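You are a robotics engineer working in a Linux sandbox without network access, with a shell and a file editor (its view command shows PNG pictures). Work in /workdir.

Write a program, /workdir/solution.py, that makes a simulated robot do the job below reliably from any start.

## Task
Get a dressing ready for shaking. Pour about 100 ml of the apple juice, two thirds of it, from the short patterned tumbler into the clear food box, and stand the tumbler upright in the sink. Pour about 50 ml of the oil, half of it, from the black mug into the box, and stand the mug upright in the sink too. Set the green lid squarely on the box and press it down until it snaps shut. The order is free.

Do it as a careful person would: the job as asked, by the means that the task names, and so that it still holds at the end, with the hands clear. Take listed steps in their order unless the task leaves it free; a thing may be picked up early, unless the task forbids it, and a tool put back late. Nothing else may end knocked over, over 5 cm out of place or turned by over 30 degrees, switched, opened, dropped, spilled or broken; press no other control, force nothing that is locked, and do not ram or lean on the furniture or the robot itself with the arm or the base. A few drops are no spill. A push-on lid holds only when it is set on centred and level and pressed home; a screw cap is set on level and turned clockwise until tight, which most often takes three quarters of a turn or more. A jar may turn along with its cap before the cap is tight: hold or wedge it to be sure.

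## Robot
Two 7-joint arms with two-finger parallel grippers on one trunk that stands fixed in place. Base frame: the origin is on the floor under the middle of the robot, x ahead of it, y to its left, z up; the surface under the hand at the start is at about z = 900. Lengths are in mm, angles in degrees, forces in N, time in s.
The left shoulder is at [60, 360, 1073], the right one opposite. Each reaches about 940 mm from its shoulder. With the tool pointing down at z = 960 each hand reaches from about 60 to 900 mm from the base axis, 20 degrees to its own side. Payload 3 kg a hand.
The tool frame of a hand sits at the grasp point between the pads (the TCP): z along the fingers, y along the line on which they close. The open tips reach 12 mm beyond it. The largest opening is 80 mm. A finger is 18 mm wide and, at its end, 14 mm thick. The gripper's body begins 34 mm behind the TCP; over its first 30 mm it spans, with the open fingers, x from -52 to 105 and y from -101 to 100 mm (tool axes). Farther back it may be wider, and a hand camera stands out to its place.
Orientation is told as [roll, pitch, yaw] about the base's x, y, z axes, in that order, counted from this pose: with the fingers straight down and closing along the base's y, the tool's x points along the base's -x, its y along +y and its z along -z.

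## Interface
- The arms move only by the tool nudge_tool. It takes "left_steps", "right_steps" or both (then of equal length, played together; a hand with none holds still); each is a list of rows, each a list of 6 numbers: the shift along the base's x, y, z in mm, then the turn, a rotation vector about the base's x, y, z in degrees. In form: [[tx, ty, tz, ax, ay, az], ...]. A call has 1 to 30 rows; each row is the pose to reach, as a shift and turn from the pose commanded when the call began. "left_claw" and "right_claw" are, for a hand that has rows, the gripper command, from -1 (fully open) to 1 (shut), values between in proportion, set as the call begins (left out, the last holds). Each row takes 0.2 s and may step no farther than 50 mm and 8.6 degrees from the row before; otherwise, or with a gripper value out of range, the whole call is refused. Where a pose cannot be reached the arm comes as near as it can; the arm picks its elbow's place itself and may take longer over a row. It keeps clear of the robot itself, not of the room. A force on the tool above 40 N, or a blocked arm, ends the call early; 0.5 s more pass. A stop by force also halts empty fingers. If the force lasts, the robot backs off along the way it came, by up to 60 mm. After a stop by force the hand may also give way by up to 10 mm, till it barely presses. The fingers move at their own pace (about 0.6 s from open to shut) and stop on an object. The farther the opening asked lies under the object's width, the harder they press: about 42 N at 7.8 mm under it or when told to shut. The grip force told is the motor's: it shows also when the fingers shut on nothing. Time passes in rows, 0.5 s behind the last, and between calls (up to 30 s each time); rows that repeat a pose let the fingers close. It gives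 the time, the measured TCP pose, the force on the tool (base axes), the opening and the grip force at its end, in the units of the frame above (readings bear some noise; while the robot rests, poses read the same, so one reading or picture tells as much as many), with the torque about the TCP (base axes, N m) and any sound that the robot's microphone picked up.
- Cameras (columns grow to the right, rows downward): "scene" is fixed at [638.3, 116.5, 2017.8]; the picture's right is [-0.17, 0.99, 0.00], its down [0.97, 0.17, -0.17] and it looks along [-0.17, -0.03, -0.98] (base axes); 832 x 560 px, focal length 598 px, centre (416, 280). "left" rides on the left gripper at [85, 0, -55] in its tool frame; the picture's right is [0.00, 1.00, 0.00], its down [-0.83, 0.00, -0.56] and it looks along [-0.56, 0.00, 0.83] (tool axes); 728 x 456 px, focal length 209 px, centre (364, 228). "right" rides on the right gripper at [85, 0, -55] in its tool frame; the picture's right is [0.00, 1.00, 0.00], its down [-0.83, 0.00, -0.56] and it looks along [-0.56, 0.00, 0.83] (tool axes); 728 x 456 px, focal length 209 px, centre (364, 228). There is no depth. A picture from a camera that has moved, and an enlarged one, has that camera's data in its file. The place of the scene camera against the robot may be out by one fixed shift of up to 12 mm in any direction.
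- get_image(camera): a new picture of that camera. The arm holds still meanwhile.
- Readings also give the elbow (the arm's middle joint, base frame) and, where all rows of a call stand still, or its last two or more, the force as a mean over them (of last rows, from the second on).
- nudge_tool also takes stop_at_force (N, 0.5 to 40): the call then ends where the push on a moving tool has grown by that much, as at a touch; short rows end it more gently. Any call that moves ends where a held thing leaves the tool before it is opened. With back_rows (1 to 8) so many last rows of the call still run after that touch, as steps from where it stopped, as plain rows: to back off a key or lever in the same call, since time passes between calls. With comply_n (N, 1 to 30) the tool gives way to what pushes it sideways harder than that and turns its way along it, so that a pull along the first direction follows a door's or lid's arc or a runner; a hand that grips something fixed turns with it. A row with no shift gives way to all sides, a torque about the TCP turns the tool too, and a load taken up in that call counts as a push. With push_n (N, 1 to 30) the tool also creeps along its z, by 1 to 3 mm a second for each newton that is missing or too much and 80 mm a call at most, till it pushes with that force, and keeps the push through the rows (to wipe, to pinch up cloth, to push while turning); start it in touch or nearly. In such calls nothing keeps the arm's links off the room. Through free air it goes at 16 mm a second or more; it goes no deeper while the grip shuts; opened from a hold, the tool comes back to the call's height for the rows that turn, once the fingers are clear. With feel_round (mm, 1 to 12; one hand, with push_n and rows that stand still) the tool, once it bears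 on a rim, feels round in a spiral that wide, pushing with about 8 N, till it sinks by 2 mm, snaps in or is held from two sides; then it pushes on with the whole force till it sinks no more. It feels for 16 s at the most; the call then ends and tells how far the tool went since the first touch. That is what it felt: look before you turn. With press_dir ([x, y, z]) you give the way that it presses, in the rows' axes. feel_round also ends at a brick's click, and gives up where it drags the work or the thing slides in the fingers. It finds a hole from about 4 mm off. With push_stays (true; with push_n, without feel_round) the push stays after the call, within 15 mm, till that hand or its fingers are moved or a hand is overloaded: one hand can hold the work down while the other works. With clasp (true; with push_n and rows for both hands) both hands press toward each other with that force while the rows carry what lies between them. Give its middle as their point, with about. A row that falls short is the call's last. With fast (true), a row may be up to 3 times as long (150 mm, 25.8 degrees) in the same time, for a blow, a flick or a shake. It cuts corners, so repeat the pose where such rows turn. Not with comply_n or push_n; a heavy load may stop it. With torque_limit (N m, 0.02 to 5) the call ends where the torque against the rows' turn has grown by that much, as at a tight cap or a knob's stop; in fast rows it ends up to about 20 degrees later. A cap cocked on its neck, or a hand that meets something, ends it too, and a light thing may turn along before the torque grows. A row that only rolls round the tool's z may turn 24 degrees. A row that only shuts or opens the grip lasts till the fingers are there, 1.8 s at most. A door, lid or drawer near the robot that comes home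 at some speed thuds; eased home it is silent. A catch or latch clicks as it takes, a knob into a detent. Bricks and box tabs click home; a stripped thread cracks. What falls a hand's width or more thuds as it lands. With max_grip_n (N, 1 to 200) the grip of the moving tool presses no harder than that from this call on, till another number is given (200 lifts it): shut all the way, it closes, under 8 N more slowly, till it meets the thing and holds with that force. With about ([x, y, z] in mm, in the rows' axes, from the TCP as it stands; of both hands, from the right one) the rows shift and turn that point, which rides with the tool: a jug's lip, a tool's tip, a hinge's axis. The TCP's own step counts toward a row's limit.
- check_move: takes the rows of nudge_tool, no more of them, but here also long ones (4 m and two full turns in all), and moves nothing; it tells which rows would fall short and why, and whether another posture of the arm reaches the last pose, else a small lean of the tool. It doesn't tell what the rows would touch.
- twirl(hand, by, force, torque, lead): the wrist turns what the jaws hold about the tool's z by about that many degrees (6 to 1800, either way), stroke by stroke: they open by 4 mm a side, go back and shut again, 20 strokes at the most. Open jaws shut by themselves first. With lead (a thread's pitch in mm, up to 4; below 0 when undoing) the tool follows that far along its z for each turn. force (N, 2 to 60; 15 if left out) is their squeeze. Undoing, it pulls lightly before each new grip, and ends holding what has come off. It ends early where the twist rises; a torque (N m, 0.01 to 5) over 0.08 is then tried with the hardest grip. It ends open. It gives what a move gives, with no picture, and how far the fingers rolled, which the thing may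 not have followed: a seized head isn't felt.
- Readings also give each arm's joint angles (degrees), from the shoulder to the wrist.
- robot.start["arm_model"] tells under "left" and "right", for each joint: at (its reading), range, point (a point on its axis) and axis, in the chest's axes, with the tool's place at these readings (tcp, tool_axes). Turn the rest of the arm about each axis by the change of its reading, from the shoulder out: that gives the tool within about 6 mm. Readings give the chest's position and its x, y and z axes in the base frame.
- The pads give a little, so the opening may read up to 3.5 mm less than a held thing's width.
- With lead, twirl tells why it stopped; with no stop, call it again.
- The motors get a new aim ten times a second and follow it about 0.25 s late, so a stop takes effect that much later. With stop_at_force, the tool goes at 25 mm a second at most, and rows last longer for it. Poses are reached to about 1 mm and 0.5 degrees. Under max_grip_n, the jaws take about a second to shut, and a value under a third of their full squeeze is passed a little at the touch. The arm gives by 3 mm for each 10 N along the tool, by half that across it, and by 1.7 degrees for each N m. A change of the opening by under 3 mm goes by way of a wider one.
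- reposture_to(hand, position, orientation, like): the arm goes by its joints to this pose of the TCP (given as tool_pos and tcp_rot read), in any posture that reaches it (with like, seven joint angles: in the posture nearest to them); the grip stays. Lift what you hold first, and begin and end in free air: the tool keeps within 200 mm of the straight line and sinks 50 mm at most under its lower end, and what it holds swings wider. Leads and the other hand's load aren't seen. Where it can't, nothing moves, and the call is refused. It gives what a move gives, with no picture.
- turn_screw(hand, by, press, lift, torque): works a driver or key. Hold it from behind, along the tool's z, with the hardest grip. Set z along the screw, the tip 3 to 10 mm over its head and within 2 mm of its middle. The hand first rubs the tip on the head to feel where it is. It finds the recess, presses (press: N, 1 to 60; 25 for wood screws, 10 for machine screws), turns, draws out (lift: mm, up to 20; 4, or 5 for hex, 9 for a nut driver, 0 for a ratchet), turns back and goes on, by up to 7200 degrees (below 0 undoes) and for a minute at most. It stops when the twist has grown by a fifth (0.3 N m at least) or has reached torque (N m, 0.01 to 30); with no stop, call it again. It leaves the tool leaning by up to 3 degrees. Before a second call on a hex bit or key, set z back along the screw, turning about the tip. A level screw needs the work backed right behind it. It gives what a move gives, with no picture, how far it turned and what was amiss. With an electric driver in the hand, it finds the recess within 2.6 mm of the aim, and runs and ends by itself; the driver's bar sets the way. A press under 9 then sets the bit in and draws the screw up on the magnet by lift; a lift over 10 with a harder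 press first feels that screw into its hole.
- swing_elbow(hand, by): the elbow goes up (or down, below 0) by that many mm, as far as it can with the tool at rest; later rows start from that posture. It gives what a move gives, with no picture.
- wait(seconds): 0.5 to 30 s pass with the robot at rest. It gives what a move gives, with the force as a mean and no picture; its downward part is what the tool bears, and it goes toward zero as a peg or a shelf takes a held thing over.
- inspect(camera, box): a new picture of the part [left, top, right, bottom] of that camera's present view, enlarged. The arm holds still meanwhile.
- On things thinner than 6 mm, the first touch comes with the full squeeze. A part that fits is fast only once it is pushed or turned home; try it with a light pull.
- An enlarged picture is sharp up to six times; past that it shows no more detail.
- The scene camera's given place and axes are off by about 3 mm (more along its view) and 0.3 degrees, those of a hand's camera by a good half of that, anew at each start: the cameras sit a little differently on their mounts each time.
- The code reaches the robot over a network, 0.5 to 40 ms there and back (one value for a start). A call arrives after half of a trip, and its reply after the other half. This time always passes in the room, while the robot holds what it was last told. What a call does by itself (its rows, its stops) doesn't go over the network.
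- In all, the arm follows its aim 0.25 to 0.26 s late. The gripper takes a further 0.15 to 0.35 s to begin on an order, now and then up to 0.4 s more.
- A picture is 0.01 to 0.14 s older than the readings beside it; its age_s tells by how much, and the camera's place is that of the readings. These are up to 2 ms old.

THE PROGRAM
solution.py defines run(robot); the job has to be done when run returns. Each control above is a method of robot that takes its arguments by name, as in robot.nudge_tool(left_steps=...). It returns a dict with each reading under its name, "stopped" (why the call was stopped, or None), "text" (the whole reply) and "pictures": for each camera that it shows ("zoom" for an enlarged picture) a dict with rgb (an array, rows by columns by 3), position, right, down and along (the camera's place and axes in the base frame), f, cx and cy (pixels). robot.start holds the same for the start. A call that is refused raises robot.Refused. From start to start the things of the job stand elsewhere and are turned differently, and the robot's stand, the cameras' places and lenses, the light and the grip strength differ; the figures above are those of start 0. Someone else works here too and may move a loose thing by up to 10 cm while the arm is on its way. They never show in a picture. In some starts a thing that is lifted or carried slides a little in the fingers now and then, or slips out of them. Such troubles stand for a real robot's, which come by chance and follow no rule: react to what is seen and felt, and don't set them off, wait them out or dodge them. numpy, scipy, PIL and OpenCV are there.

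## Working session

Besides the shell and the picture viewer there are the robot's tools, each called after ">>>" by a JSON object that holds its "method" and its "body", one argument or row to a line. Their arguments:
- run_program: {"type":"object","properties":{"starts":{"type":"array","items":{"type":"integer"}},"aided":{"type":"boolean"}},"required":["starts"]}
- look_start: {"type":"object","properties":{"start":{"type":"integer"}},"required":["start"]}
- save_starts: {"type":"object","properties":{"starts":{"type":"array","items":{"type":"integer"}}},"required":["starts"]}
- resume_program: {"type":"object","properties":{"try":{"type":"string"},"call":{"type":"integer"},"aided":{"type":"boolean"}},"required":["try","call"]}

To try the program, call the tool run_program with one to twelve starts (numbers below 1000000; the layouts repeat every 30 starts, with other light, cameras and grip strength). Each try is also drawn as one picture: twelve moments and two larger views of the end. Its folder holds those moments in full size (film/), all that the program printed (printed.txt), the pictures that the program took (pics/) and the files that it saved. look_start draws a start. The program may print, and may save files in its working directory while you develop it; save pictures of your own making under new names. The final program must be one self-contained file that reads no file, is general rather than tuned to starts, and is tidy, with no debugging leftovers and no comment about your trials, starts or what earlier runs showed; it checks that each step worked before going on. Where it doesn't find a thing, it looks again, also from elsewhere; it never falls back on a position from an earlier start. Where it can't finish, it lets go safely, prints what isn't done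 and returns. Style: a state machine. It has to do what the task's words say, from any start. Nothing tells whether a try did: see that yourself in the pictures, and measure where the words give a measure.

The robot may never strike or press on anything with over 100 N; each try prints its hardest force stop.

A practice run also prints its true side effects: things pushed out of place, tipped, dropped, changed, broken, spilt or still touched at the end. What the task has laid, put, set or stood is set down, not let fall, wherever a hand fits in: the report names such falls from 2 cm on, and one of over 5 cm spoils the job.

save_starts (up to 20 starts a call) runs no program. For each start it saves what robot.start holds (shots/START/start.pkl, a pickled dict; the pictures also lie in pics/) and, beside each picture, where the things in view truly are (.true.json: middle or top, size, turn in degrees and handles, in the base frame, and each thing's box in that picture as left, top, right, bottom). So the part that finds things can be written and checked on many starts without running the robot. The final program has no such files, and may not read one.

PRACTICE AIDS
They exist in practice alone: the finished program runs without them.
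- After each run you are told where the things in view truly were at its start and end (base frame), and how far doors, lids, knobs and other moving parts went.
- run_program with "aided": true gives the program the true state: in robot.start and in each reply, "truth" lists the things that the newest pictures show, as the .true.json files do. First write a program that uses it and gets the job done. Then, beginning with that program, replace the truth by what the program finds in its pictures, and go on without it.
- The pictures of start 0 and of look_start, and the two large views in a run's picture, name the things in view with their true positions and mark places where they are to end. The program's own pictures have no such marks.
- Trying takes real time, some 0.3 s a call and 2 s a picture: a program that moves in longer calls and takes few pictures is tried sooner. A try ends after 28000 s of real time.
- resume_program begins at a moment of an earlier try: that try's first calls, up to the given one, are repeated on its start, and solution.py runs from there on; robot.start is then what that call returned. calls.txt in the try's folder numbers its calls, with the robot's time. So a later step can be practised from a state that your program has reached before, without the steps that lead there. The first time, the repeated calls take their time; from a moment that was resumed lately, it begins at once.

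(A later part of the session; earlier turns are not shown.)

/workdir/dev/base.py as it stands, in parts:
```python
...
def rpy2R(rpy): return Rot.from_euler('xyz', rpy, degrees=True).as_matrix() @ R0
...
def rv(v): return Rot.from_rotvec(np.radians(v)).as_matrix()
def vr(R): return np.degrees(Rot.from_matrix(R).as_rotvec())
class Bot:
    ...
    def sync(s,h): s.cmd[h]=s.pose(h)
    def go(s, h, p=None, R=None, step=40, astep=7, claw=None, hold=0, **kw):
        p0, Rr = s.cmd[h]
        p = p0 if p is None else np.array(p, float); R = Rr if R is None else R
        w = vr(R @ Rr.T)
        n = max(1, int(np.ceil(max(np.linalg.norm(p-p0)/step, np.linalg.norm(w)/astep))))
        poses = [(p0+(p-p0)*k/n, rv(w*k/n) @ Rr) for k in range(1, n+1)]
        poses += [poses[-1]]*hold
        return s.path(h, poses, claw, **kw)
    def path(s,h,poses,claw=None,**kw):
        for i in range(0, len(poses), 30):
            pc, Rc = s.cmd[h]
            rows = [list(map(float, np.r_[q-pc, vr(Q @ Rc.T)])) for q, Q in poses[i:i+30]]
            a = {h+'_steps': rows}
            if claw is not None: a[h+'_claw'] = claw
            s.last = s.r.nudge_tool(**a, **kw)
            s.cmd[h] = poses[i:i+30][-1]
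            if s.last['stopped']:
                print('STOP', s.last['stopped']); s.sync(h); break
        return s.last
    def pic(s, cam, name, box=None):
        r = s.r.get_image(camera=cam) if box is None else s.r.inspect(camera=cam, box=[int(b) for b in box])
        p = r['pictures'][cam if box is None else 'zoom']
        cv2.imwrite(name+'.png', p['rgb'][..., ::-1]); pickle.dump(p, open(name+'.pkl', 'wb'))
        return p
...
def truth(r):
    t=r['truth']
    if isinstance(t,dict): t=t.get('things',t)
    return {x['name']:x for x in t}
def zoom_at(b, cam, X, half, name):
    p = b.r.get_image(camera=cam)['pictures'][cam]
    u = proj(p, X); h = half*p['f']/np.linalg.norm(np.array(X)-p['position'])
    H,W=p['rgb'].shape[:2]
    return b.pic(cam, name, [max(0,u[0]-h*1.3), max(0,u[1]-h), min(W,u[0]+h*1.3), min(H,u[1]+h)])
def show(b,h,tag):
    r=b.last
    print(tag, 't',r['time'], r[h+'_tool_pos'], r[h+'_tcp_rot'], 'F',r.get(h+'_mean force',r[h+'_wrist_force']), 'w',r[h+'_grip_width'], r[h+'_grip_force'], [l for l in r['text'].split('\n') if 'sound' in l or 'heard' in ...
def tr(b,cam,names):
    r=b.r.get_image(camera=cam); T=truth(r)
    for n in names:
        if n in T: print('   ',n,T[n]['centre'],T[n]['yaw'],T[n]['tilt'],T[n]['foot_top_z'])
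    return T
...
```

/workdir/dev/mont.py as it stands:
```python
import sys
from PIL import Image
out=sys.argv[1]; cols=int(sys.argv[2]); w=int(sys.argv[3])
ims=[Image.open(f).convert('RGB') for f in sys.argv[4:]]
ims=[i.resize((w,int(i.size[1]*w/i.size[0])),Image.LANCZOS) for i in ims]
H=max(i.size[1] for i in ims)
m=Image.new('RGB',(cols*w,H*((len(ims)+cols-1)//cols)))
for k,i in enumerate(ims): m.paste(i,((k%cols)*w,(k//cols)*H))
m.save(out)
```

```bash
cd /workdir; cat > dev/kin.py <<'E'
import numpy as np
from scipy.spatial.transform import Rotation as Rot
class Kin:
    def __init__(s,m,chest=(0,0,1073)):
        s.q0=np.radians(m['at']); s.lim=np.radians(m['range']); s.pt=np.array(m['point'])+chest
        s.ax=np.array(m['axis']); s.ax/=np.linalg.norm(s.ax,axis=1)[:,None]
        s.tcp=np.array(m['tcp'])+chest; s.Rt=np.array(m['tool_axes']).T
        s.K=np.array([np.cross(np.eye(3),a) for a in s.ax]); s.K2=s.K@s.K
    def fk(s,q):
        d=q-s.q0; E=np.eye(3)+np.sin(d)[:,None,None]*s.K+(1-np.cos(d))[:,None,None]*s.K2
        R=np.eye(3); t=np.zeros(3); P=np.empty((7,3)); A=np.empty((7,3))
        for i in range(7):
            P[i]=R@s.pt[i]+t; A[i]=R@s.ax[i]
            R=R@E[i]; t=P[i]-R@s.pt[i]
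        return R@s.tcp+t,R@s.Rt,P,A
    def jac(s,q):
        p,R,P,A=s.fk(q); return p,R,np.vstack([np.cross(A,p-P).T/1000,A.T])
E
cat > dev/t.py <<'E'
import sys; sys.path.insert(0,'/workdir/dev')
from base import *; from kin import *
np.set_printoptions(precision=1,suppress=True,linewidth=160)
log,m=pickle.load(open('/workdir/runs/009_start0/log.pkl','rb'))
k=Kin(m['left'])
for i in range(1,len(log)):
    (p0,Ra),q0=log[i-1][1],np.radians(log[i-1][2]); (p1,Rb),q1=log[i][1],np.radians(log[i][2])
    pf,Rf,P,A=k.fk(q1)
    q=q0.copy(); w=vr(Rb@Ra.T)
    for t in np.r_[np.linspace(0,1,20),1,1]:
        p,R,J=k.jac(q); e=np.r_[(p0+(p1-p0)*t-p)/1000,np.radians(vr(rv(w*t)@Ra@R.T))]
        q=q+np.linalg.pinv(J)@e
    n=np.linalg.svd(k.jac(q1)[2])[2][-1]; n*=np.sign(n[0])
    if i<34 or i>42: print(i,'fk %.1f'%np.linalg.norm(pf-p1),np.degrees(q1),'null err %.1f'%np.degrees(n@(q1-q)), 'el',P[3].round())
E
python3 dev/t.py; head -3 runs/009_start0/printed.txt
```

```text
1 fk 0.9 [ 4.5 -2.8  7.5 99.3  0.4 83.4 11.9] null err -0.0 el [ 125.  344. 1393.]
2 fk 0.3 [ 9.9 12.3 11.7 82.1 -2.5 85.9 21.5] null err 0.0 el [ 201.  318. 1365.]
3 fk 0.7 [18.8 34.7 12.9 50.  -7.4 95.9 28.7] null err 0.1 el [ 287.  263. 1287.]
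4 fk 0.1 [17.1 36.2 16.5 48.2 -9.7 96.7 -0.7] null err 0.3 el [ 293.  264. 1281.]
5 fk 1.1 [ 15.3  36.4  20.2  48.3 -11.9  96.9 -29.8] null err 0.3 el [ 293.  267. 1281.]
6 fk 0.3 [ 13.4  36.9  23.8  48.3 -14.2  97.  -59. ] null err 0.3 el [ 296.  270. 1280.]
7 fk 1.3 [ 12.2  21.6  26.9  75.1  -9.8  85.5 -51.7] null err 0.3 el [ 233.  284. 1340.]
8 fk 0.4 [ 14.9  13.2  29.8  89.3  -6.9  79.2 -44.5] null err 0.3 el [ 187.  284. 1364.]
9 fk 0.3 [ 19.1   8.7  33.1  97.4  -5.1  75.3 -36.6] null err 0.2 el [ 155.  279. 1375.]
10 fk 0.1 [ 21.1   0.5  33.2 113.3 -23.5  54.7 -24.1] null err 0.2 el [ 111.  292. 1388.]
11 fk 0.5 [ 21.5  -1.9  34.8 122.7 -56.8  44.9   3.7] null err 0.2 el [  96.  295. 1391.]
12 fk 1.0 [ 23.5   1.   37.9 127.3 -91.1  55.8  33.1] null err 0.1 el [ 105.  285. 1388.]
13 fk 0.3 [ 21.5  -2.1  34.7 122.9 -56.4  44.8   3.2] null err 0.1 el [  95.  296. 1391.]
14 fk 0.9 [ 21.4   0.5  32.8 113.3 -23.5  54.8 -24. ] null err 0.1 el [ 111.  292. 1388.]
15 fk 0.5 [ 19.8   8.7  32.2  97.4  -4.7  75.2 -36.9] null err 0.3 el [ 155.  279. 1375.]
16 fk 0.7 [ 18.   -4.4  31.4 121.4   0.4  39.  -40.4] null err -0.1 el [  90.  305. 1393.]
17 fk 1.1 [ 14.8  -6.5  34.1 138.1  -6.    0.3 -34. ] null err 1.3 el [  79.  307. 1395.]
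18 fk 0.6 [ -37.2  -61.6   84.4  132.8  143.1   31.6 -133. ] null err 40.5 el [-109.  129. 1230.]
19 fk 0.2 [-35.5 -45.8  80.6 129.4  87.6  31.1 -97.4] null err 1.5 el [ -70.  168. 1303.]
20 fk 0.4 [-43.6 -45.9  77.5 117.3  57.6  58.8 -75.9] null err 1.5 el [ -40.  154. 1306.]
21 fk 0.7 [-62.1 -41.6  88.2  94.7  41.5  87.8 -66.6] null err 1.3 el [  36.  138. 1311.]
22 fk 0.3 [-63.2 -50.   82.8  94.1  49.5  92.7 -25.8] null err -1.3 el [  27.  113. 1284.]
23 fk 0.3 [-64.7 -56.   79.1  93.3  55.2  97.1  16.7] null err 0.8 el [  25.   96. 1263.]
24 fk 0.2 [-66.2 -61.4  75.7  92.7  60.1 101.2  59.5] null err 0.5 el [  25.   83. 1242.]
25 fk 0.3 [-62.2 -75.1  72.5  94.2  51.8  94.6  60.3] null err -0.7 el [ -10.   59. 1178.]
26 fk 0.8 [-58.  -84.7  74.6  97.2  39.5  84.5  64.4] null err 8.1 el [ -38.   53. 1124.]
27 fk 0.2 [-53.5 -86.7  82.9 100.4  17.8  74.   77.2] null err 22.8 el [ -62.   58. 1101.]
28 fk 0.3 [-55.1 -71.8  82.5  98.2  26.3  78.5  72.5] null err 0.2 el [ -43.   70. 1182.]
29 fk 0.4 [-57.6 -57.5  83.2  96.4  35.1  83.5  69. ] null err 0.4 el [ -11.   95. 1251.]
30 fk 0.8 [-62.3 -44.5  86.3  94.4  44.2  89.3  66.9] null err 0.4 el [  32.  129. 1302.]
31 fk 0.6 [-63.3 -49.   83.6  93.7  48.5  92.4  95. ] null err 0.7 el [  29.  115. 1287.]
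32 fk 0.5 [-66.8 -63.3  74.5  92.6  61.8 102.6 118.5] null err -17.1 el [  26.   78. 1235.]
33 fk 0.8 [-81.2 -91.   51.7  91.2  90.3 128.1 119. ] null err -52.9 el [  75.   37. 1119.]
43 fk 0.8 [-110.7  -76.5   73.7  104.2   72.6  102.1   26.9] null err 0.6 el [ 241.  106. 1169.]
44 fk 0.6 [-109.2  -82.3   80.2  109.4   79.5   96.7   25.7] null err -1.5 el [ 239.   93. 1129.]
45 fk 0.1 [-108.2  -82.7   89.8  112.1   83.1   87.6   25.4] null err 6.3 el [ 236.   88. 1113.]
46 fk 0.7 [-108.4  -78.5   81.9  109.7   76.4   93.6   26.3] null err -0.1 el [ 235.   94. 1147.]
47 fk 0.5 [-110.3  -73.8   75.4  103.8   70.5   99.9   27.8] null err -0.0 el [ 238.  109. 1181.]
48 fk 0.4 [-113.   -68.4   69.9   95.5   65.6  106.5   29.7] null err -0.2 el [ 242.  129. 1216.]
49 fk 0.5 [-95.6 -69.5  61.5 116.4  58.1 104.3  -6. ] null err 0.0 el [ 160.   86. 1221.]
50 fk 0.7 [-78.4 -72.4  50.6 134.   49.5 102.9 -37.9] null err 0.1 el [  65.   68. 1218.]
51 fk 0.2 [-60.7 -78.   37.8 147.6  38.2 103.9 -65.4] null err 1.0 el [ -41.   78. 1202.]
52 fk 0.6 [-59.5 -80.8  42.3 153.3  42.5 100.9 -65.9] null err -1.0 el [ -46.   71. 1184.]
53 fk 0.3 [-56.9 -83.   47.6 158.9  47.5  97.4 -65.8] null err 0.1 el [ -57.   70. 1167.]
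54 fk 0.2 [-54.6 -83.7  54.1 163.8  53.6  93.5 -65.9] null err -0.0 el [ -64.   70. 1156.]
55 fk 0.4 [-67.5 -72.8  51.8 146.5  48.8  94.7 -66.1] null err 0.2 el [  10.   70. 1215.]
56 fk 0.4 [-78.2 -62.5  53.2 128.1  45.7  97.9 -63.1] null err -0.2 el [  72.   94. 1263.]
57 fk 0.3 [-90.3 -51.6  59.  106.5  43.2 102.3 -57.5] null err 0.1 el [ 132.  139. 1303.]
[ 700.   50. 1200.] [0. 0. 0.] [696.8, 51.5, 1200.9] [0.1, 0.0, 0.0] [18.8, 34.7, 12.9, 50.0, -7.4, 95.9, 28.7] [287.0, 260.2, 1286.2]
[ 700.   50. 1200.] [  0.   0. -90.] [699.8, 50.1, 1199.6] [0.1, 0.0, -90.1] [13.4, 36.9, 23.8, 48.3, -14.2, 97.0, -59.0] [297.0, 269.6, 1281.1]
[ 450. -100. 1150.] [  0.   0. -90.] [449.1, -100.4, 1150.2] [0.2, 0.1, -89.9] [19.1, 8.7, 33.1, 97.4, -5.1, 75.3, -36.6] [154.6, 279.8, 1375.3]
```

```bash
cd /workdir; cat > dev/t.py <<'E'
import sys; sys.path.insert(0,'/workdir/dev')
from base import *; from kin import *
np.set_printoptions(precision=1,suppress=True,linewidth=160)
log,m=pickle.load(open('/workdir/runs/009_start0/log.pkl','rb'))
def hand(w):
    S=[]
    for z,x in ((-42,13),(-60,16),(-80,21),(-98,24)):
        for y in np.linspace(-93,93,15):
            S+=[(x,y,z,8),(-x,y,z,8)]
    for y in (-9,9):
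        for z in (-53,-72): S+=[(-44,y,z,9)]
    S+=[(92,0,-64,19),(72,0,-75,8),(58,0,-81,8),(45,0,-87,8)]
    S+=[(0,y,-125,22) for y in (-70,70)]
    S+=[(0,0,z,46) for z in range(-140,-260,-25)]
    for s in (-1,1): S+=[(0,s*(w/2+7),4,10),(0,s*(w/2+16),-22,13)]
    return np.array(S,float)
def cyl(X,c,r,top):
    a=np.hypot(X[:,0]-c[0],X[:,1]-c[1])-r; b=X[:,2]-top
    return np.hypot(np.maximum(a,0),np.maximum(b,0))+np.minimum(np.maximum(a,b),0)
def bx(X,c,h,top):
    d=np.c_[np.abs(X[:,:2]-c)-h,X[:,2]-top]; return np.linalg.norm(np.maximum(d,0),axis=1)+np.minimum(d.max(1),0)
def sdf(X):
    return np.array([cyl(X,(-76,65),30,1025),cyl(X,(-76,65),23,1045),cyl(X,(-76,65),16,1107),cyl(X,(58,66),43,1029),cyl(X,(158,69),43,1029),bx(X,(46,-236),(145,170),1000)])
H=hand(24)
def grasp(phi,s,beta,roll,depth):
    u=np.array([np.cos(np.radians(phi)),np.sin(np.radians(phi)),0]); z=np.array([0,0,-1.]); y=s*u; R=np.c_[np.cross(y,z),y,z]
    R=rv(np.cross([0,0,1],u)*roll)@R@rv([0,beta,0])
    return u*39+[0,0,993-depth],R
def ik(k,p,R):
    q=np.radians([10,10,10,85,0,85,0]); p0,Ra,_,_=k.fk(q); w=vr(R@Ra.T)
    for t in np.r_[np.linspace(0,1,10),1,1,1]:
        pp,RR,J=k.jac(q); e=np.r_[(p0+(p-p0)*t-pp)/1000,np.radians(vr(rv(w*t)@Ra@RR.T))]
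        q=q+J.T@np.linalg.solve(J@J.T+1e-4*np.eye(6),e)
    return np.degrees(q),np.linalg.norm(k.fk(q)[0]-p)
kl=Kin(m['left']);kr=Kin(m['right'])
out=[]
for phi in range(0,360,10):
  for s in (1,-1):
    for beta in range(-40,41,5):
      for roll in (5,):
        p,R=grasp(phi,s,beta,roll,14); X=H[:,:3]@R.T+p
        d=(sdf(X)-H[:,3]).min(1)
        own=(cyl(X[:-4],(0,0),42,993)-H[:-4,3]).min()
        if own>2: out.append((d.min(),phi,s,beta,roll,d.argmin(),R[:,2],R[:,0],p,R))
out.sort(key=lambda a:-a[0])
for o in out[:45]:
    p,R=o[-2:]
    res=[]
    for c in [(752,9),(802,59)]:
        q,e=ik(kl,p+[*c,0],R); res.append('q4 %.0f q7 %.0f e %.0f'%(q[3],q[6],e))
    print('%.1f'%o[0],o[1:5],int(o[5]),'z',o[6].round(2)*100,'cam',o[7].round(2)*100,res)
E
python3 dev/t.py
```

```text
11.4 (0, 1, 15, 5) 5 z [ -8.  26. -96.] cam [ 2. 97. 26.] ['q4 24 q7 -58 e 61', 'q4 -46 q7 -164 e 764']
10.1 (170, -1, 15, 5) 2 z [ 13.  24. -96.] cam [15. 96. 26.] ['q4 72 q7 -56 e 0', 'q4 64 q7 -63 e 0']
9.7 (350, 1, 10, 5) 3 z [ -5.  19. -98.] cam [19. 97. 17.] ['q4 -33 q7 -78 e 140', 'q4 154 q7 -56 e 496']
9.5 (0, 1, 10, 5) 3 z [ -9.  17. -98.] cam [ 2. 98. 17.] ['q4 -66 q7 -71 e 267', 'q4 67 q7 -61 e 116']
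9.0 (350, 1, 15, 5) 5 z [ -4.  27. -96.] cam [19. 95. 26.] ['q4 84 q7 -61 e 141', 'q4 15 q7 -77 e 71']
7.5 (170, -1, 10, 5) 0 z [ 11.  16. -98.] cam [16. 97. 17.] ['q4 75 q7 -58 e 0', 'q4 67 q7 -65 e 0']
6.9 (160, -1, 30, 5) 0 z [ 24.  44. -86.] cam [26. 83. 50.] ['q4 72 q7 -59 e 0', 'q4 66 q7 -65 e 0']
6.5 (170, -1, 20, 5) 2 z [ 14.  32. -94.] cam [13. 93. 34.] ['q4 69 q7 -55 e 0', 'q4 61 q7 -61 e 0']
6.3 (180, 1, -10, 5) 0 z [  9.  17. -98.] cam [  2. -98. -17.] ['q4 72 q7 125 e 0', 'q4 63 q7 119 e 0']
5.4 (0, 1, 20, 5) 5 z [ -8.  34. -94.] cam [ 3. 94. 34.] ['q4 155 q7 -38 e 495', 'q4 126 q7 -55 e 373']
5.2 (160, -1, 35, 5) 5 z [ 26.  51. -82.] cam [23. 79. 57.] ['q4 70 q7 -57 e 0', 'q4 64 q7 -63 e 0']
4.9 (170, 1, -10, 5) 1 z [ 11.  16. -98.] cam [-16. -97. -17.] ['q4 76 q7 116 e 0', 'q4 67 q7 109 e 0']
4.1 (170, -1, 25, 5) 2 z [ 15.  40. -90.] cam [12. 90. 42.] ['q4 66 q7 -53 e 0', 'q4 58 q7 -60 e 0']
3.8 (350, 1, 20, 5) 5 z [ -2.  35. -94.] cam [19. 92. 34.] ['q4 10 q7 -72 e 64', 'q4 146 q7 -45 e 469']
3.7 (170, -1, 5, 5) 0 z [ 10.   7. -99.] cam [17. 98.  9.] ['q4 78 q7 -61 e 0', 'q4 69 q7 -67 e 0']
3.4 (320, -1, -5, 5) 5 z [ -1.  12. -99.] cam [-65. -76.  -9.] ['q4 14 q7 78 e 35', 'q4 28 q7 74 e 52']
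3.2 (320, -1, 0, 5) 3 z [  -7.    6. -100.] cam [-64. -77.  -0.] ['q4 12 q7 78 e 40', 'q4 23 q7 73 e 58']
3.1 (160, -1, 25, 5) 0 z [ 22.  37. -90.] cam [28. 86. 42.] ['q4 74 q7 -61 e 0', 'q4 67 q7 -67 e 0']
2.5 (320, 1, 5, 5) 3 z [ -1.  12. -99.] cam [65. 76.  9.] ['q4 47 q7 -95 e 42', 'q4 57 q7 -99 e 78']
2.5 (0, 1, 5, 5) 3 z [ -9.   9. -99.] cam [  1. 100.   9.] ['q4 55 q7 -57 e 64', 'q4 166 q7 -53 e 551']
2.5 (330, 1, 5, 5) 3 z [ -3.  12. -99.] cam [50. 86.  9.] ['q4 8 q7 -92 e 44', 'q4 -7 q7 -98 e 88']
2.5 (340, 1, 5, 5) 3 z [ -5.  11. -99.] cam [35. 93.  9.] ['q4 26 q7 -80 e 39', 'q4 57 q7 -81 e 87']
2.5 (350, 1, 5, 5) 3 z [ -7.  10. -99.] cam [18. 98.  9.] ['q4 21 q7 -71 e 41', 'q4 38 q7 -74 e 66']
2.0 (190, 1, -10, 5) 3 z [  5.  19. -98.] cam [ 19. -97. -17.] ['q4 67 q7 135 e 0', 'q4 57 q7 128 e 0']
1.9 (170, 1, -5, 5) 0 z [ 10.   7. -99.] cam [-17. -98.  -9.] ['q4 78 q7 113 e 0', 'q4 70 q7 106 e 0']
1.9 (340, 1, 10, 5) 5 z [ -2.  19. -98.] cam [35. 92. 17.] ['q4 -5 q7 -84 e 67', 'q4 80 q7 -77 e 140']
1.9 (340, -1, -10, 5) 5 z [ -2.  19. -98.] cam [-35. -92. -17.] ['q4 40 q7 98 e 44', 'q4 133 q7 98 e 347']
1.9 (310, -1, 10, 5) 5 z [-19.  -5. -98.] cam [-74. -64.  17.] ['q4 22 q7 69 e 47', 'q4 -131 q7 64 e 646']
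1.9 (320, 1, 10, 5) 5 z [  5.  19. -98.] cam [64. 74. 17.] ['q4 50 q7 -94 e 42', 'q4 55 q7 -98 e 70']
1.9 (320, -1, -10, 5) 5 z [  5.  19. -98.] cam [-64. -74. -17.] ['q4 8 q7 78 e 36', 'q4 -10 q7 70 e 86']
1.9 (330, 1, 10, 5) 5 z [  1.  19. -98.] cam [51. 85. 17.] ['q4 4 q7 -92 e 48', 'q4 -8 q7 -103 e 83']
1.9 (330, -1, -10, 5) 5 z [  1.  19. -98.] cam [-51. -85. -17.] ['q4 -6 q7 87 e 63', 'q4 43 q7 85 e 62']
1.7 (180, 1, -5, 5) 0 z [  9.   9. -99.] cam [   1. -100.   -9.] ['q4 76 q7 123 e 0', 'q4 67 q7 116 e 0']
1.7 (10, 1, 20, 5) 3 z [-14.  32. -94.] cam [-13.  93.  34.] ['q4 15 q7 -55 e 72', 'q4 219 q7 -33 e 875']
1.5 (310, -1, 5, 5) 5 z [-12.   1. -99.] cam [-76. -65.   9.] ['q4 3 q7 68 e 54', 'q4 40 q7 64 e 67']
1.4 (10, 1, 25, 5) 3 z [-15.  40. -90.] cam [-12.  90.  42.] ['q4 -16 q7 -60 e 187', 'q4 324 q7 60 e 1089']
1.2 (330, -1, -5, 5) 3 z [ -3.  12. -99.] cam [-50. -86.  -9.] ['q4 46 q7 88 e 44', 'q4 -72 q7 79 e 305']
0.3 (310, 1, 0, 5) 5 z [  -6.    7. -100.] cam [77. 64. -0.] ['q4 66 q7 -103 e 77', 'q4 -66 q7 -125 e 275']
0.3 (310, -1, 0, 5) 5 z [  -6.    7. -100.] cam [-77. -64.   0.] ['q4 -3 q7 68 e 56', 'q4 -90 q7 60 e 395']
0.0 (170, -1, 0, 5) 0 z [   9.   -2. -100.] cam [17. 98.  0.] ['q4 80 q7 -64 e 0', 'q4 71 q7 -70 e 0']
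-0.0 (310, -1, 15, 5) 5 z [-25. -10. -96.] cam [-73. -64.  26.] ['q4 -83 q7 71 e 354', 'q4 -91 q7 67 e 425']
-0.0 (320, 1, 15, 5) 5 z [ 10.  25. -96.] cam [64. 73. 26.] ['q4 28 q7 -97 e 22', 'q4 53 q7 -97 e 61']
-0.0 (330, 1, 15, 5) 5 z [  6.  27. -96.] cam [50. 83. 26.] ['q4 40 q7 -86 e 38', 'q4 -86 q7 -111 e 372']
-0.0 (340, 1, 15, 5) 5 z [  1.  27. -96.] cam [35. 90. 26.] ['q4 89 q7 -73 e 149', 'q4 21 q7 -86 e 63']
-0.2 (0, -1, -10, 5) 3 z [ -9.  17. -98.] cam [ -2. -98. -17.] ['q4 -52 q7 115 e 208', 'q4 -17 q7 110 e 120']
```

```bash
cd /workdir && cat >> dev/base.py <<'E'
def U(a): return np.array([np.cos(np.radians(a)),np.sin(np.radians(a)),0])
def grasp(phi,s,beta,roll,r,z):
    u=U(phi); zz=np.array([0,0,-1.]); y=s*u; R=np.c_[np.cross(y,zz),y,zz]
    return u*r+[0,0,z],rv(np.cross([0,0,1],u)*roll)@R@rv([0,beta,0])
E
cat dev/base.py > solution.py; cat >> solution.py <<'E'
def weigh(b,h,t=20):
    b.last=b.r.wait(seconds=t); return np.array(b.last[h+'_mean force'])
def run(robot):
    b = Bot(robot); h='left'
    T = truth(robot.start)
    tum=np.array(T['patterned tumbler']['centre']); box=np.array(T['food box']['centre'])
    b.go('right', box+[-20,-300,150], rpy2R([0,-15,90]))
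    gp,gR=grasp(170,-1,15,5,38,993-15); c=np.r_[tum[:2],0]
    b.go(h,c+gp+[0,0,170],gR,claw=0.4,hold=2)
    w0=weigh(b,h); print('empty',w0)
    b.go(h,c+gp+[0,0,40],hold=2); b.pic(h,'pre'); 
    b.go(h,c+gp,step=5,stop_at_force=4); show(b,h,'down')
    b.go(h,claw=1,hold=6); show(b,h,'closed'); tr(b,h,['patterned tumbler','beer bottle','tall glass'])
    b.pic(h,'closed')
    b.go(h,c+gp+[0,0,30],step=6); b.go(h,c+gp+[0,0,230],step=15,hold=2); show(b,h,'lifted'); T=tr(b,h,['patterned tumbler','beer bottle','tall glass'])
    b.pic(h,'lifted')
    w1=weigh(b,h); print('full',w1)
    lipaz=80; lip=c+U(lipaz)*41+[0,0,993]
    off=c+gp-lip
    head=115
    def pose(th,L):
        A=rv(np.cross([0,0,1],U(head))*th)@rv([0,0,head-lipaz]); return L+A@off,A@gR
    L=np.r_[box[:2],1020]-U(head)*10
    b.go(h,*pose(0,L+[0,0,180]),step=20,astep=4)
    b.go(h,*pose(0,L+[0,0,60]),step=20,astep=4)
    b.path(h,[pose(t,L+[0,0,60-60*t/36]) for t in range(3,37,3)]); th=36
    for t in [40,44,47,50,53,56,59,62,65,68,71]:
        b.path(h,[pose(x,L) for x in np.arange(th+1,t+.1,1)]); th=t
        if t in (53,62): zoom_at(b,'right',L-[0,0,20],90,'flow%d'%t); b.pic(h,'own%d'%t)
        f=[-(weigh(b,h,s)-w1)[2] for s in (3,10,10)]
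        T=truth(robot.get_image(camera='right')); 
        print(t,np.round(np.array(f)*-102),T['patterned tumbler']['tilt'],T['patterned tumbler']['centre'],b.last[h+'_grip_width'],b.last[h+'_joint angles'])
        if f[-1]<-0.93: break
    zoom_at(b,'right',L-[0,0,20],90,'end')
    b.path(h,[pose(t,L+[0,0,max(0,60-60*t/36)]) for t in np.linspace(th,0,20)])
    print('after',weigh(b,h,30)); b.pic(h,'after'); tr(b,h,['patterned tumbler']); print(T['patterned tumbler'],T['food box'])
    b.go(h,*pose(0,L+[0,0,220]),step=20)
    b.go(h,np.array([650,330,0])+gp+[0,0,230],gR,step=25,astep=4)
    b.go(h,np.array([650,330,0])+gp+[0,0,-125],step=20,hold=1)
    b.go(h,np.array([650,330,0])+gp+[0,0,-160],step=2,stop_at_force=3); show(b,h,'sink'); tr(b,h,['patterned tumbler'])
    b.go(h,claw=0.4,hold=4); b.go(h,b.cmd[h][0]+[0,0,60],step=10); b.go(h,b.cmd[h][0]+[0,0,200]); tr(b,h,['patterned tumbler']); b.pic(h,'sink')
    b.go('right', box+[-20,0,130], rpy2R([0,0,0])); zoom_at(b,'right',box,90,'box')
E
```

```text
(no output)
```

>>> {"method": "run_program", "body": {
  "starts": [0],
  "aided": true
}}

```text
start 0: the program ran to its end; ended at 149 s after 41 calls; force stops 1, the hardest at 40 N; side effects: none; picture: runs/010_start0/film.png
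truly, at the start (base frame, mm): patterned tumbler middle [752.0, 59.0, 946.0], turned -78.0 degrees; food box middle [477.0, -135.0, 930.0], turned 19.0 degrees; sink bowl top [721.0, 408.0, 750.0], turned -90.0 degrees; mug middle [379.0, 406.0, 941.0], turned -174.0 degrees; beer bottle middle [676.0, 124.0, 1004.0], turned -90.0 degrees; table fork middle [549.0, 162.0, 907.0], turned -17.0 degrees; lid middle [490.0, -321.0, 913.0], turned -90.0 degrees; dish drainer middle [798.0, -177.0, 950.0], turned -90.0 degrees; mixer tap spout middle [929.0, 528.0, 1170.0], turned to 24.0 degrees (shut 0.0, open 60.0); dish brush middle [589.0, 75.0, 922.0], turned -24.0 degrees; tall glass middle [810.0, 125.0, 964.0], turned -82.0 degrees; sink plug middle [465.0, 630.0, 913.0], turned -90.0 degrees
truly, at the end (base frame, mm): patterned tumbler middle [693.0, 377.0, 796.0], turned -86.0 degrees; food box middle [483.0, -151.0, 930.0], turned 35.0 degrees; sink bowl top [721.0, 408.0, 750.0], turned -90.0 degrees; mug middle [379.0, 406.0, 941.0], turned -174.0 degrees; lid middle [490.0, -321.0, 913.0], turned -90.0 degrees; beer bottle middle [676.0, 124.0, 1004.0], turned -90.0 degrees; dish brush middle [590.0, 78.0, 922.0], turned -24.0 degrees; table fork middle [549.0, 162.0, 907.0], turned -17.0 degrees; mixer tap spout middle [929.0, 528.0, 1170.0], turned to 24.0 degrees (shut 0.0, open 60.0); tall glass middle [810.0, 125.0, 964.0], turned -82.0 degrees; dish drainer middle [798.0, -177.0, 950.0], turned -90.0 degrees; soap pump middle [968.0, 177.0, 1056.0], slid to -0.0 (shut 0.0, open 11.0); chequered chopping board middle [1027.0, 341.0, 1072.0], turned -90.0 degrees; sink plug middle [465.0, 630.0, 913.0], turned -90.0 degrees; pump collar middle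 [972.0, 180.0, 973.0], turned -86.0 degrees; tall glass middle [910.0, 128.0, 964.0], turned -65.0 degrees
truly, parts that move: mixer tap spout turns from 0 (shut) to 60 (open) degrees: 24 at the start, 24 to 24 on the way, 24 at the end; relief valve slides from 0 (shut) to 8 (open) mm: -0 at the start, -0 to -0 on the way, -0 at the end; sprayer plunger slides from 0 (shut) to 85 (open) mm: 0 at the start, 0 to 0 on the way, 0 at the end; thumb lever turns from 0 (shut) to 14 (open) degrees: -0 at the start, -0 to -0 on the way, -0 at the end; soap pump slides from 0 (shut) to 11 (open) mm: -0 at the start, -0 to -0 on the way, -0 at the end
empty [ 0.07  0.01 -0.05]
down t 31.4 [714.5, 66.2, 977.2] [5.1, 14.9, -98.5] F [-0.1, 0.1, -0.6] w 23.6 0.0 []
closed t 33.7 [714.6, 66.1, 977.6] [4.9, 14.9, -98.5] F [0.24, -0.19, 0.32] w 5.4 42.0 []
    patterned tumbler [752.0, 60.0, 946.0] -77.0 0 [900.0, 993.0]
    beer bottle [676.0, 124.0, 1004.0] -90.0 0 [900.0, 1107.0]
    tall glass [910.0, 128.0, 964.0] -65.0 0 [900.0, 1029.0]
lifted t 39.0 [713.3, 66.3, 1207.3] [5.0, 15.1, -98.6] F [-0.26, 0.3, -4.26] w 5.4 41.9 []
    patterned tumbler [751.0, 60.0, 1176.0] -77.0 0 [1130.0, 1223.0]
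    beer bottle [676.0, 124.0, 1004.0] -90.0 0 [900.0, 1107.0]
    tall glass [910.0, 128.0, 964.0] -65.0 0 [900.0, 1029.0]
full [-0.01  0.   -4.75]
40 [119. 115. 105.] 38 [540.0, -166.0, 1013.0] 3.8 [28.7, 15.4, 22.1, 113.9, -10.7, 26.1, -9.7]
after [-0.04  0.04 -4.79]
    patterned tumbler [531.0, -142.0, 1035.0] -54.0 7 [982.0, 1088.0]
{'name': 'patterned tumbler', 'centre': [540.0, -166.0, 1013.0], 'size': [83.0, 83.0, 93.0], 'yaw': -50.0, 'tilt': 38, 'foot_top_z': [947.0, 1080.0]} {'name': 'food box', 'centre': [485.0, -155.0, 941.0], 'size': [162.0, 90.0, 61.0], 'yaw': 27.0, 'tilt': 20, 'foot_top_z': [897.0, 985.0]}
STOP stopped in row 17 (left hand): the force on the tool passed its limit at 40 N (the readings are from after the stop); the commanded pose is now the measured one
STOP stopped in row 2 (left hand): the force on the tool changed by as much as was asked; the commanded pose now lies on the row's line, as far along as the tool got
sink t 141.2 [647.8, 371.7, 870.0] [5.1, 14.9, -102.9] F [2.0, 0.1, -4.2] w 3.0 42.4 []
    patterned tumbler [687.0, 367.0, 837.0] -88.0 7 [784.0, 891.0]
    patterned tumbler [693.0, 377.0, 796.0] -86.0 0 [750.0, 843.0]
```

```bash
cd /workdir; d=$(ls -d runs/* | tail -1); cd $d; head -14 printed.txt | cut -c1-150; python3 ../../dev/mont.py ../../dev/m.png 3 560 pre.png closed.png lifted.png flow53.png flow62.png own62.png after.png sink.png box.png
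```

```text
empty [ 0.07  0.01 -0.05]
down t 31.4 [714.5, 66.2, 977.2] [5.1, 14.9, -98.5] F [-0.1, 0.1, -0.6] w 23.6 0.0 []
closed t 33.7 [714.6, 66.1, 977.6] [4.9, 14.9, -98.5] F [0.24, -0.19, 0.32] w 5.4 42.0 []
    patterned tumbler [752.0, 60.0, 946.0] -77.0 0 [900.0, 993.0]
    beer bottle [676.0, 124.0, 1004.0] -90.0 0 [900.0, 1107.0]
    tall glass [910.0, 128.0, 964.0] -65.0 0 [900.0, 1029.0]
lifted t 39.0 [713.3, 66.3, 1207.3] [5.0, 15.1, -98.6] F [-0.26, 0.3, -4.26] w 5.4 41.9 []
    patterned tumbler [751.0, 60.0, 1176.0] -77.0 0 [1130.0, 1223.0]
    beer bottle [676.0, 124.0, 1004.0] -90.0 0 [900.0, 1107.0]
    tall glass [910.0, 128.0, 964.0] -65.0 0 [900.0, 1029.0]
full [-0.01  0.   -4.75]
40 [119. 115. 105.] 38 [540.0, -166.0, 1013.0] 3.8 [28.7, 15.4, 22.1, 113.9, -10.7, 26.1, -9.7]
after [-0.04  0.04 -4.79]
    patterned tumbler [531.0, -142.0, 1035.0] -54.0 7 [982.0, 1088.0]Traceback (most recent call last):
  File "/workdir/runs/010_start0/../../dev/mont.py", line 4, in <module>
    ims=[Image.open(f).convert('RGB') for f in sys.argv[4:]]
         ~~~~~~~~~~^^^
    fp = builtins.open(filename, "rb")
FileNotFoundError: [Errno 2] No such file or directory: 'flow53.png'
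```

View /workdir/dev/m.png

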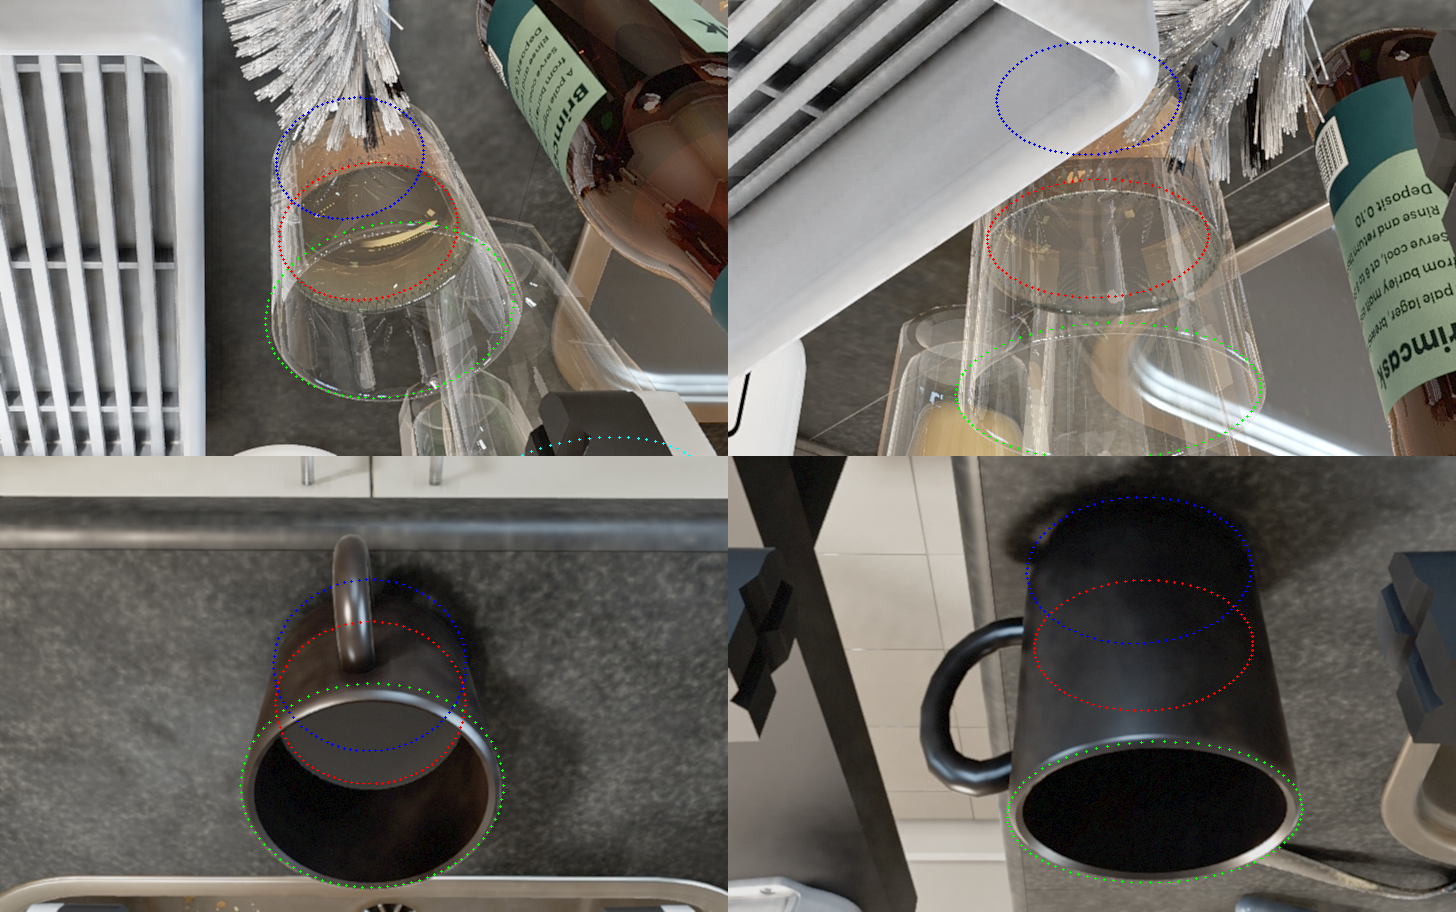

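```bash
cd /workdir; d=$(ls -d runs/* | tail -1); cd $d; python3 ../../dev/mont.py ../../dev/m.png 3 560 pre.png closed.png lifted.png end.png after.png sink.png; ls -l --time-style=full-iso . pics | awk '{print $7,$9}' | sort | sed -n '1,100p' | awk 'NR%8==0'; cat calls.txt | head -12
```

```text
00:00:00.000000000 000_right.json
00:00:00.000000000 012_left.json
00:00:00.000000000 032_right.json
00:00:00.000000000 044_left.json
00:00:00.000000000 053_zoom.json
19:04:25.317300670 closed.pkl
19:08:28.492676699 sink.png
1 3.1 s nudge_tool
2 7.0 s nudge_tool
3 27.6 s wait
4 29.3 s nudge_tool
5 29.3 s get_image
6 31.4 s nudge_tool
7 33.7 s nudge_tool
8 33.7 s get_image
9 33.7 s get_image
10 35.3 s nudge_tool
11 39.0 s nudge_tool
12 39.0 s get_image
```

View /workdir/dev/m.png

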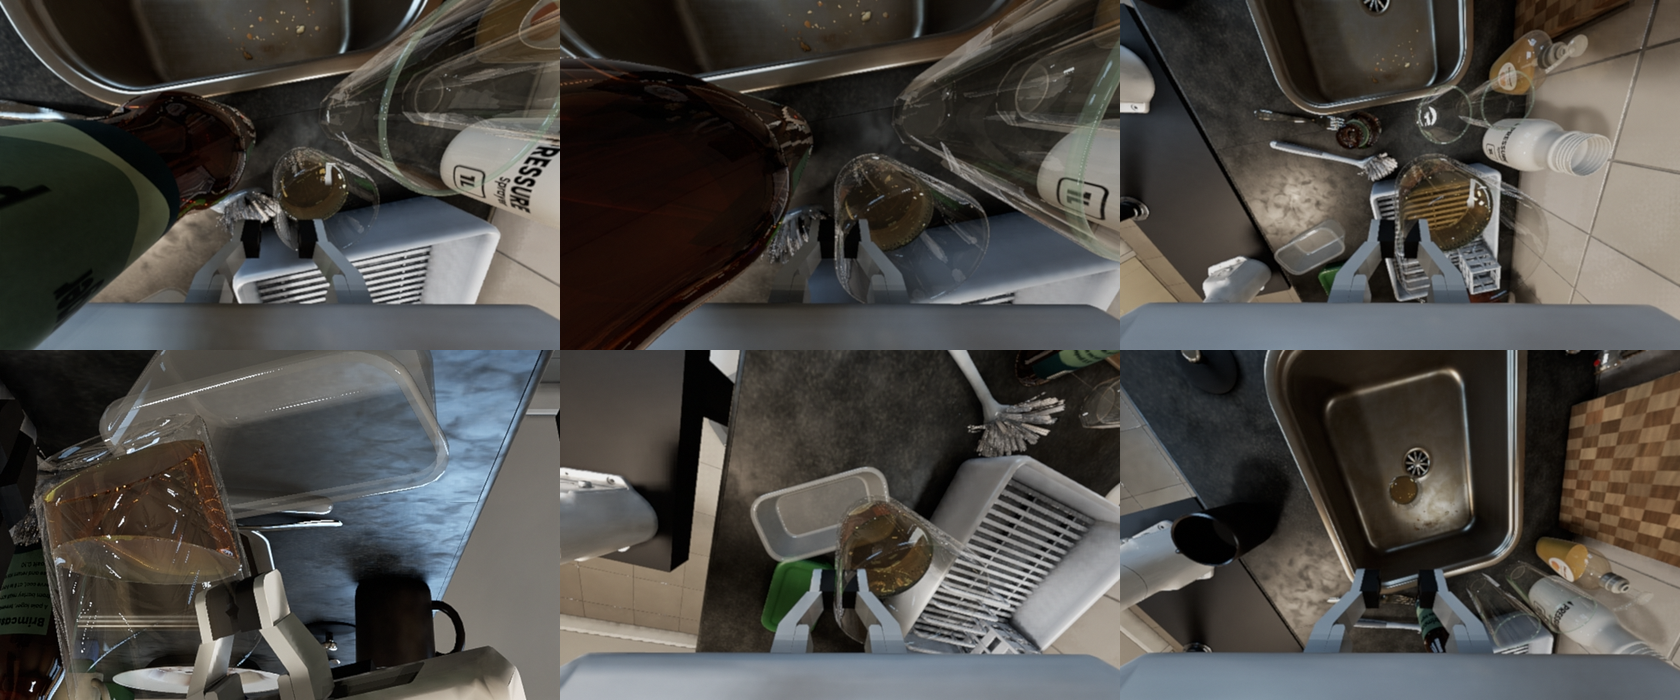

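```bash
cd /workdir && python3 - <<'E'
s=open('dev/base.py').read()
s=s.replace("""            if s.last['stopped']:
""","""            ex=[l for l in s.last['text'].split('\\n') if not l.startswith(('left_','right_','chest','time','stopped in')) and 'joints allow' not in l]
            if ex: print('NOTE',ex)
            pm,Rm=s.pose(h)
            if not s.last['stopped'] and (np.linalg.norm(pm-s.cmd[h][0])>6 or np.linalg.norm(vr(Rm@s.cmd[h][1].T))>1.5):
                print('SHORT',pm,s.cmd[h][0],vr(Rm@s.cmd[h][1].T),s.last[h+'_joint angles']); s.sync(h)
            if s.last['stopped']:
""")
s=s.replace("print('STOP', s.last['stopped'])","print('STOP', s.last['stopped'][:90])")
open('dev/base.py','w').write(s)
E
sed -n 12,16p runs/010_start0/calls.txt
cat dev/base.py > solution.py; cat >> solution.py <<'E'
def weigh(b,h,t=20):
    b.last=b.r.wait(seconds=t); return np.array(b.last[h+'_mean force'])
def run(robot):
    b = Bot(robot); h='left'
    tum=np.array([752,59,946]); box=np.array([477,-135,930])
    gp,gR=grasp(170,-1,15,5,38,993-15); c=np.r_[tum[:2],0]
    w1=np.array([0,0,-4.77])
    lipaz=80; lip=c+U(lipaz)*41+[0,0,993]
    off=c+gp-lip
    head=115
    def pose(th,up=0):
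        L=np.r_[box[:2],976+93*np.cos(np.radians(th+4))+up]-U(head)*10
        A=rv(np.cross([0,0,1],U(head))*th)@rv([0,0,head-lipaz]); return L+A@off,A@gR
    b.go(h,*pose(0,140),step=20,astep=4); show(b,h,'a')
    b.go(h,*pose(0),step=20,astep=4); show(b,h,'b'); tr(b,'right',['patterned tumbler'])
    b.path(h,[pose(t) for t in range(3,43,3)]); th=42
    for t in [44,48,52,56,60,64,67,70,73]:
        b.path(h,[pose(x) for x in np.arange(th+1,t+.1,1)]); th=t
        if t in (56,64): b.pic('right','flow%d'%t,[214,60,514,260]); b.pic(h,'own%d'%t)
        f=[-(weigh(b,h,s)-w1)[2] for s in (2,8)]
        T=truth(robot.get_image(camera='right')); 
        print(t,np.round(np.array(f)*-102),T['patterned tumbler']['tilt'],T['patterned tumbler']['centre'],T['patterned tumbler']['foot_top_z'],b.last[h+'_grip_width'],b.last[h+'_joint angles'],b.last['left_tcp_rot'])
        if f[-1]<-0.93: break
    b.path(h,[pose(t) for t in np.linspace(th,0,20)])
    print('after',weigh(b,h,20)); b.pic(h,'after'); tr(b,h,['patterned tumbler'])
    b.go(h,*pose(0,140),step=20)
    b.go(h,np.array([720,300,0])+gp+[0,0,230],gR,step=25,astep=4)
    b.go('right', box+[-20,0,130], rpy2R([0,0,0])); zoom_at(b,'right',box,90,'box')
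E
```

```text
12 39.0 s get_image
13 39.0 s get_image
14 59.5 s wait
15 63.5 s nudge_tool
16 65.2 s nudge_tool
```

>>> {"method": "resume_program", "body": {
  "try": "010_start0",
  "call": 11,
  "aided": true
}}

```text
start 0: the program ran to its end; ended at 194 s after 53 calls; force stops 0; side effects: spilled 41 ml or g; cut glass is still touched; something was spilt; picture: runs/011_start0/film.png
truly, at the start (base frame, mm): patterned tumbler middle [752.0, 59.0, 946.0], turned -78.0 degrees; food box middle [477.0, -135.0, 930.0], turned 19.0 degrees; sink bowl top [721.0, 408.0, 750.0], turned -90.0 degrees; mug middle [379.0, 406.0, 941.0], turned -174.0 degrees; beer bottle middle [676.0, 124.0, 1004.0], turned -90.0 degrees; table fork middle [549.0, 162.0, 907.0], turned -17.0 degrees; lid middle [490.0, -321.0, 913.0], turned -90.0 degrees; dish drainer middle [798.0, -177.0, 950.0], turned -90.0 degrees; mixer tap spout middle [929.0, 528.0, 1170.0], turned to 24.0 degrees (shut 0.0, open 60.0); dish brush middle [589.0, 75.0, 922.0], turned -24.0 degrees; tall glass middle [810.0, 125.0, 964.0], turned -82.0 degrees; sink plug middle [465.0, 630.0, 913.0], turned -90.0 degrees
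truly, at the end (base frame, mm): patterned tumbler middle [723.0, 306.0, 1176.0], turned -84.0 degrees; food box middle [477.0, -135.0, 930.0], turned 19.0 degrees; mug middle [379.0, 406.0, 941.0], turned -174.0 degrees; lid middle [490.0, -321.0, 913.0], turned -90.0 degrees; beer bottle middle [676.0, 124.0, 1004.0], turned -90.0 degrees; dish brush middle [590.0, 78.0, 922.0], turned -24.0 degrees; mixer tap spout middle [929.0, 528.0, 1170.0], turned to 24.0 degrees (shut 0.0, open 60.0); tall glass middle [810.0, 125.0, 964.0], turned -82.0 degrees; table fork middle [549.0, 162.0, 907.0], turned -17.0 degrees; dish drainer middle [798.0, -177.0, 950.0], turned -90.0 degrees; tall glass middle [910.0, 128.0, 964.0], turned -65.0 degrees; tap lever middle [1000.0, 500.0, 969.0], turned to 0.0 degrees (shut 0.0, open 40.0)
truly, parts that move: mixer tap spout turns from 0 (shut) to 60 (open) degrees: 24 at the start, 24 to 24 on the way, 24 at the end; relief valve slides from 0 (shut) to 8 (open) mm: -0 at the start, -0 to -0 on the way, -0 at the end; sprayer plunger slides from 0 (shut) to 85 (open) mm: 0 at the start, 0 to 0 on the way, 0 at the end; thumb lever turns from 0 (shut) to 14 (open) degrees: -0 at the start, -0 to -0 on the way, -0 at the end; soap pump slides from 0 (shut) to 11 (open) mm: -0 at the start, -0 to -0 on the way, -0 at the end; tap lever turns from 0 (shut) to 40 (open) degrees: 0 at the start, 0 to 0 on the way, 0 at the end
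NOTE ['left hand out of reach, approached as far as the arm can: row 16 (row 16: the arm is stretched; short by 10.0 mm and 1.0 degrees)']
SHORT [ 509.4 -147.4 1195.5] [ 464.11383544 -197.28119109 1193.77345667] [-0.21318624 -0.11638746 -6.64407562] [48.7, 47.4, 10.8, 26.7, -18.7, 118.5, -21.3]
a t 43.0 [509.4, -147.4, 1195.5] [5.2, 14.7, -70.3] F [0.0, 1.3, -4.5] w 4.6 42.3 []
b t 45.1 [463.6, -198.1, 1054.0] [5.4, 14.8, -63.6] F [-0.3, -0.2, -4.2] w 4.0 42.0 []
    patterned tumbler [497.0, -181.0, 1021.0] -49.0 2 [973.0, 1069.0]
44 [-2. -4.] 37 [508.0, -199.0, 1029.0] [962.0, 1097.0] 3.2 [40.7, 14.2, 13.8, 113.1, -5.7, 24.2, -4.7] [3.9, -28.7, -63.4]
48 [  7. -11.] 41 [508.0, -199.0, 1029.0] [960.0, 1097.0] 3.2 [39.9, 13.6, 14.3, 116.6, -4.7, 17.1, -5.4] [3.8, -33.0, -63.3]
52 [11. -1.] 45 [509.0, -199.0, 1027.0] [958.0, 1096.0] 3.2 [38.9, 13.5, 15.1, 119.3, -3.5, 10.8, -6.3] [3.6, -36.7, -63.2]
56 [ 9. 12.] 49 [509.0, -199.0, 1026.0] [957.0, 1095.0] 3.2 [38.3, 13.8, 15.6, 121.8, -3.2, 4.1, -6.7] [3.9, -40.8, -63.3]
60 [30. 30.] 52 [507.0, -199.0, 1025.0] [956.0, 1094.0] 3.2 [36.3, 14.4, 17.7, 124.3, -2.1, -2.6, -7.7] [3.5, -44.7, -63.0]
64 [24. 47.] 56 [508.0, -199.0, 1023.0] [955.0, 1091.0] 3.2 [34.3, 15.7, 19.7, 126.0, -2.2, -9.5, -8.0] [3.3, -48.8, -62.7]
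67 [61. 63.] 59 [507.0, -198.0, 1021.0] [954.0, 1089.0] 3.2 [33.4, 16.7, 20.5, 127.3, -2.5, -14.5, -8.0] [3.3, -51.7, -62.7]
70 [84. 75.] 62 [506.0, -197.0, 1021.0] [953.0, 1088.0] 3.2 [31.7, 17.9, 22.0, 128.4, -3.8, -19.4, -7.2] [2.6, -54.7, -62.2]
73 [84. 72.] 65 [506.0, -196.0, 1018.0] [952.0, 1085.0] 3.2 [31.8, 19.4, 21.8, 129.3, -4.1, -24.9, -7.5] [2.8, -57.9, -62.2]
after [ 0.02 -0.07 -3.92]
    patterned tumbler [498.0, -176.0, 1022.0] -49.0 10 [967.0, 1077.0]
NOTE ['left hand out of reach, approached as far as the arm can: row 6 (row 6: the arm is stretched; short by 22.0 mm and 0.0 degrees)']
SHORT [ 463.  -197.8 1152.9] [ 464.11383544 -197.28119109 1193.77345667] [-0.06967793  0.04677919  0.18162134] [58.3, 47.1, -4.6, 33.4, -4.2, 113.5, -10.6]
```

```bash
cd /workdir; d=$(ls -d runs/* | tail -1); cd $d; python3 ../../dev/mont.py ../../dev/m.png 3 560 flow56.png flow64.png own56.png own64.png after.png box.png
```

```text
(no output)
```

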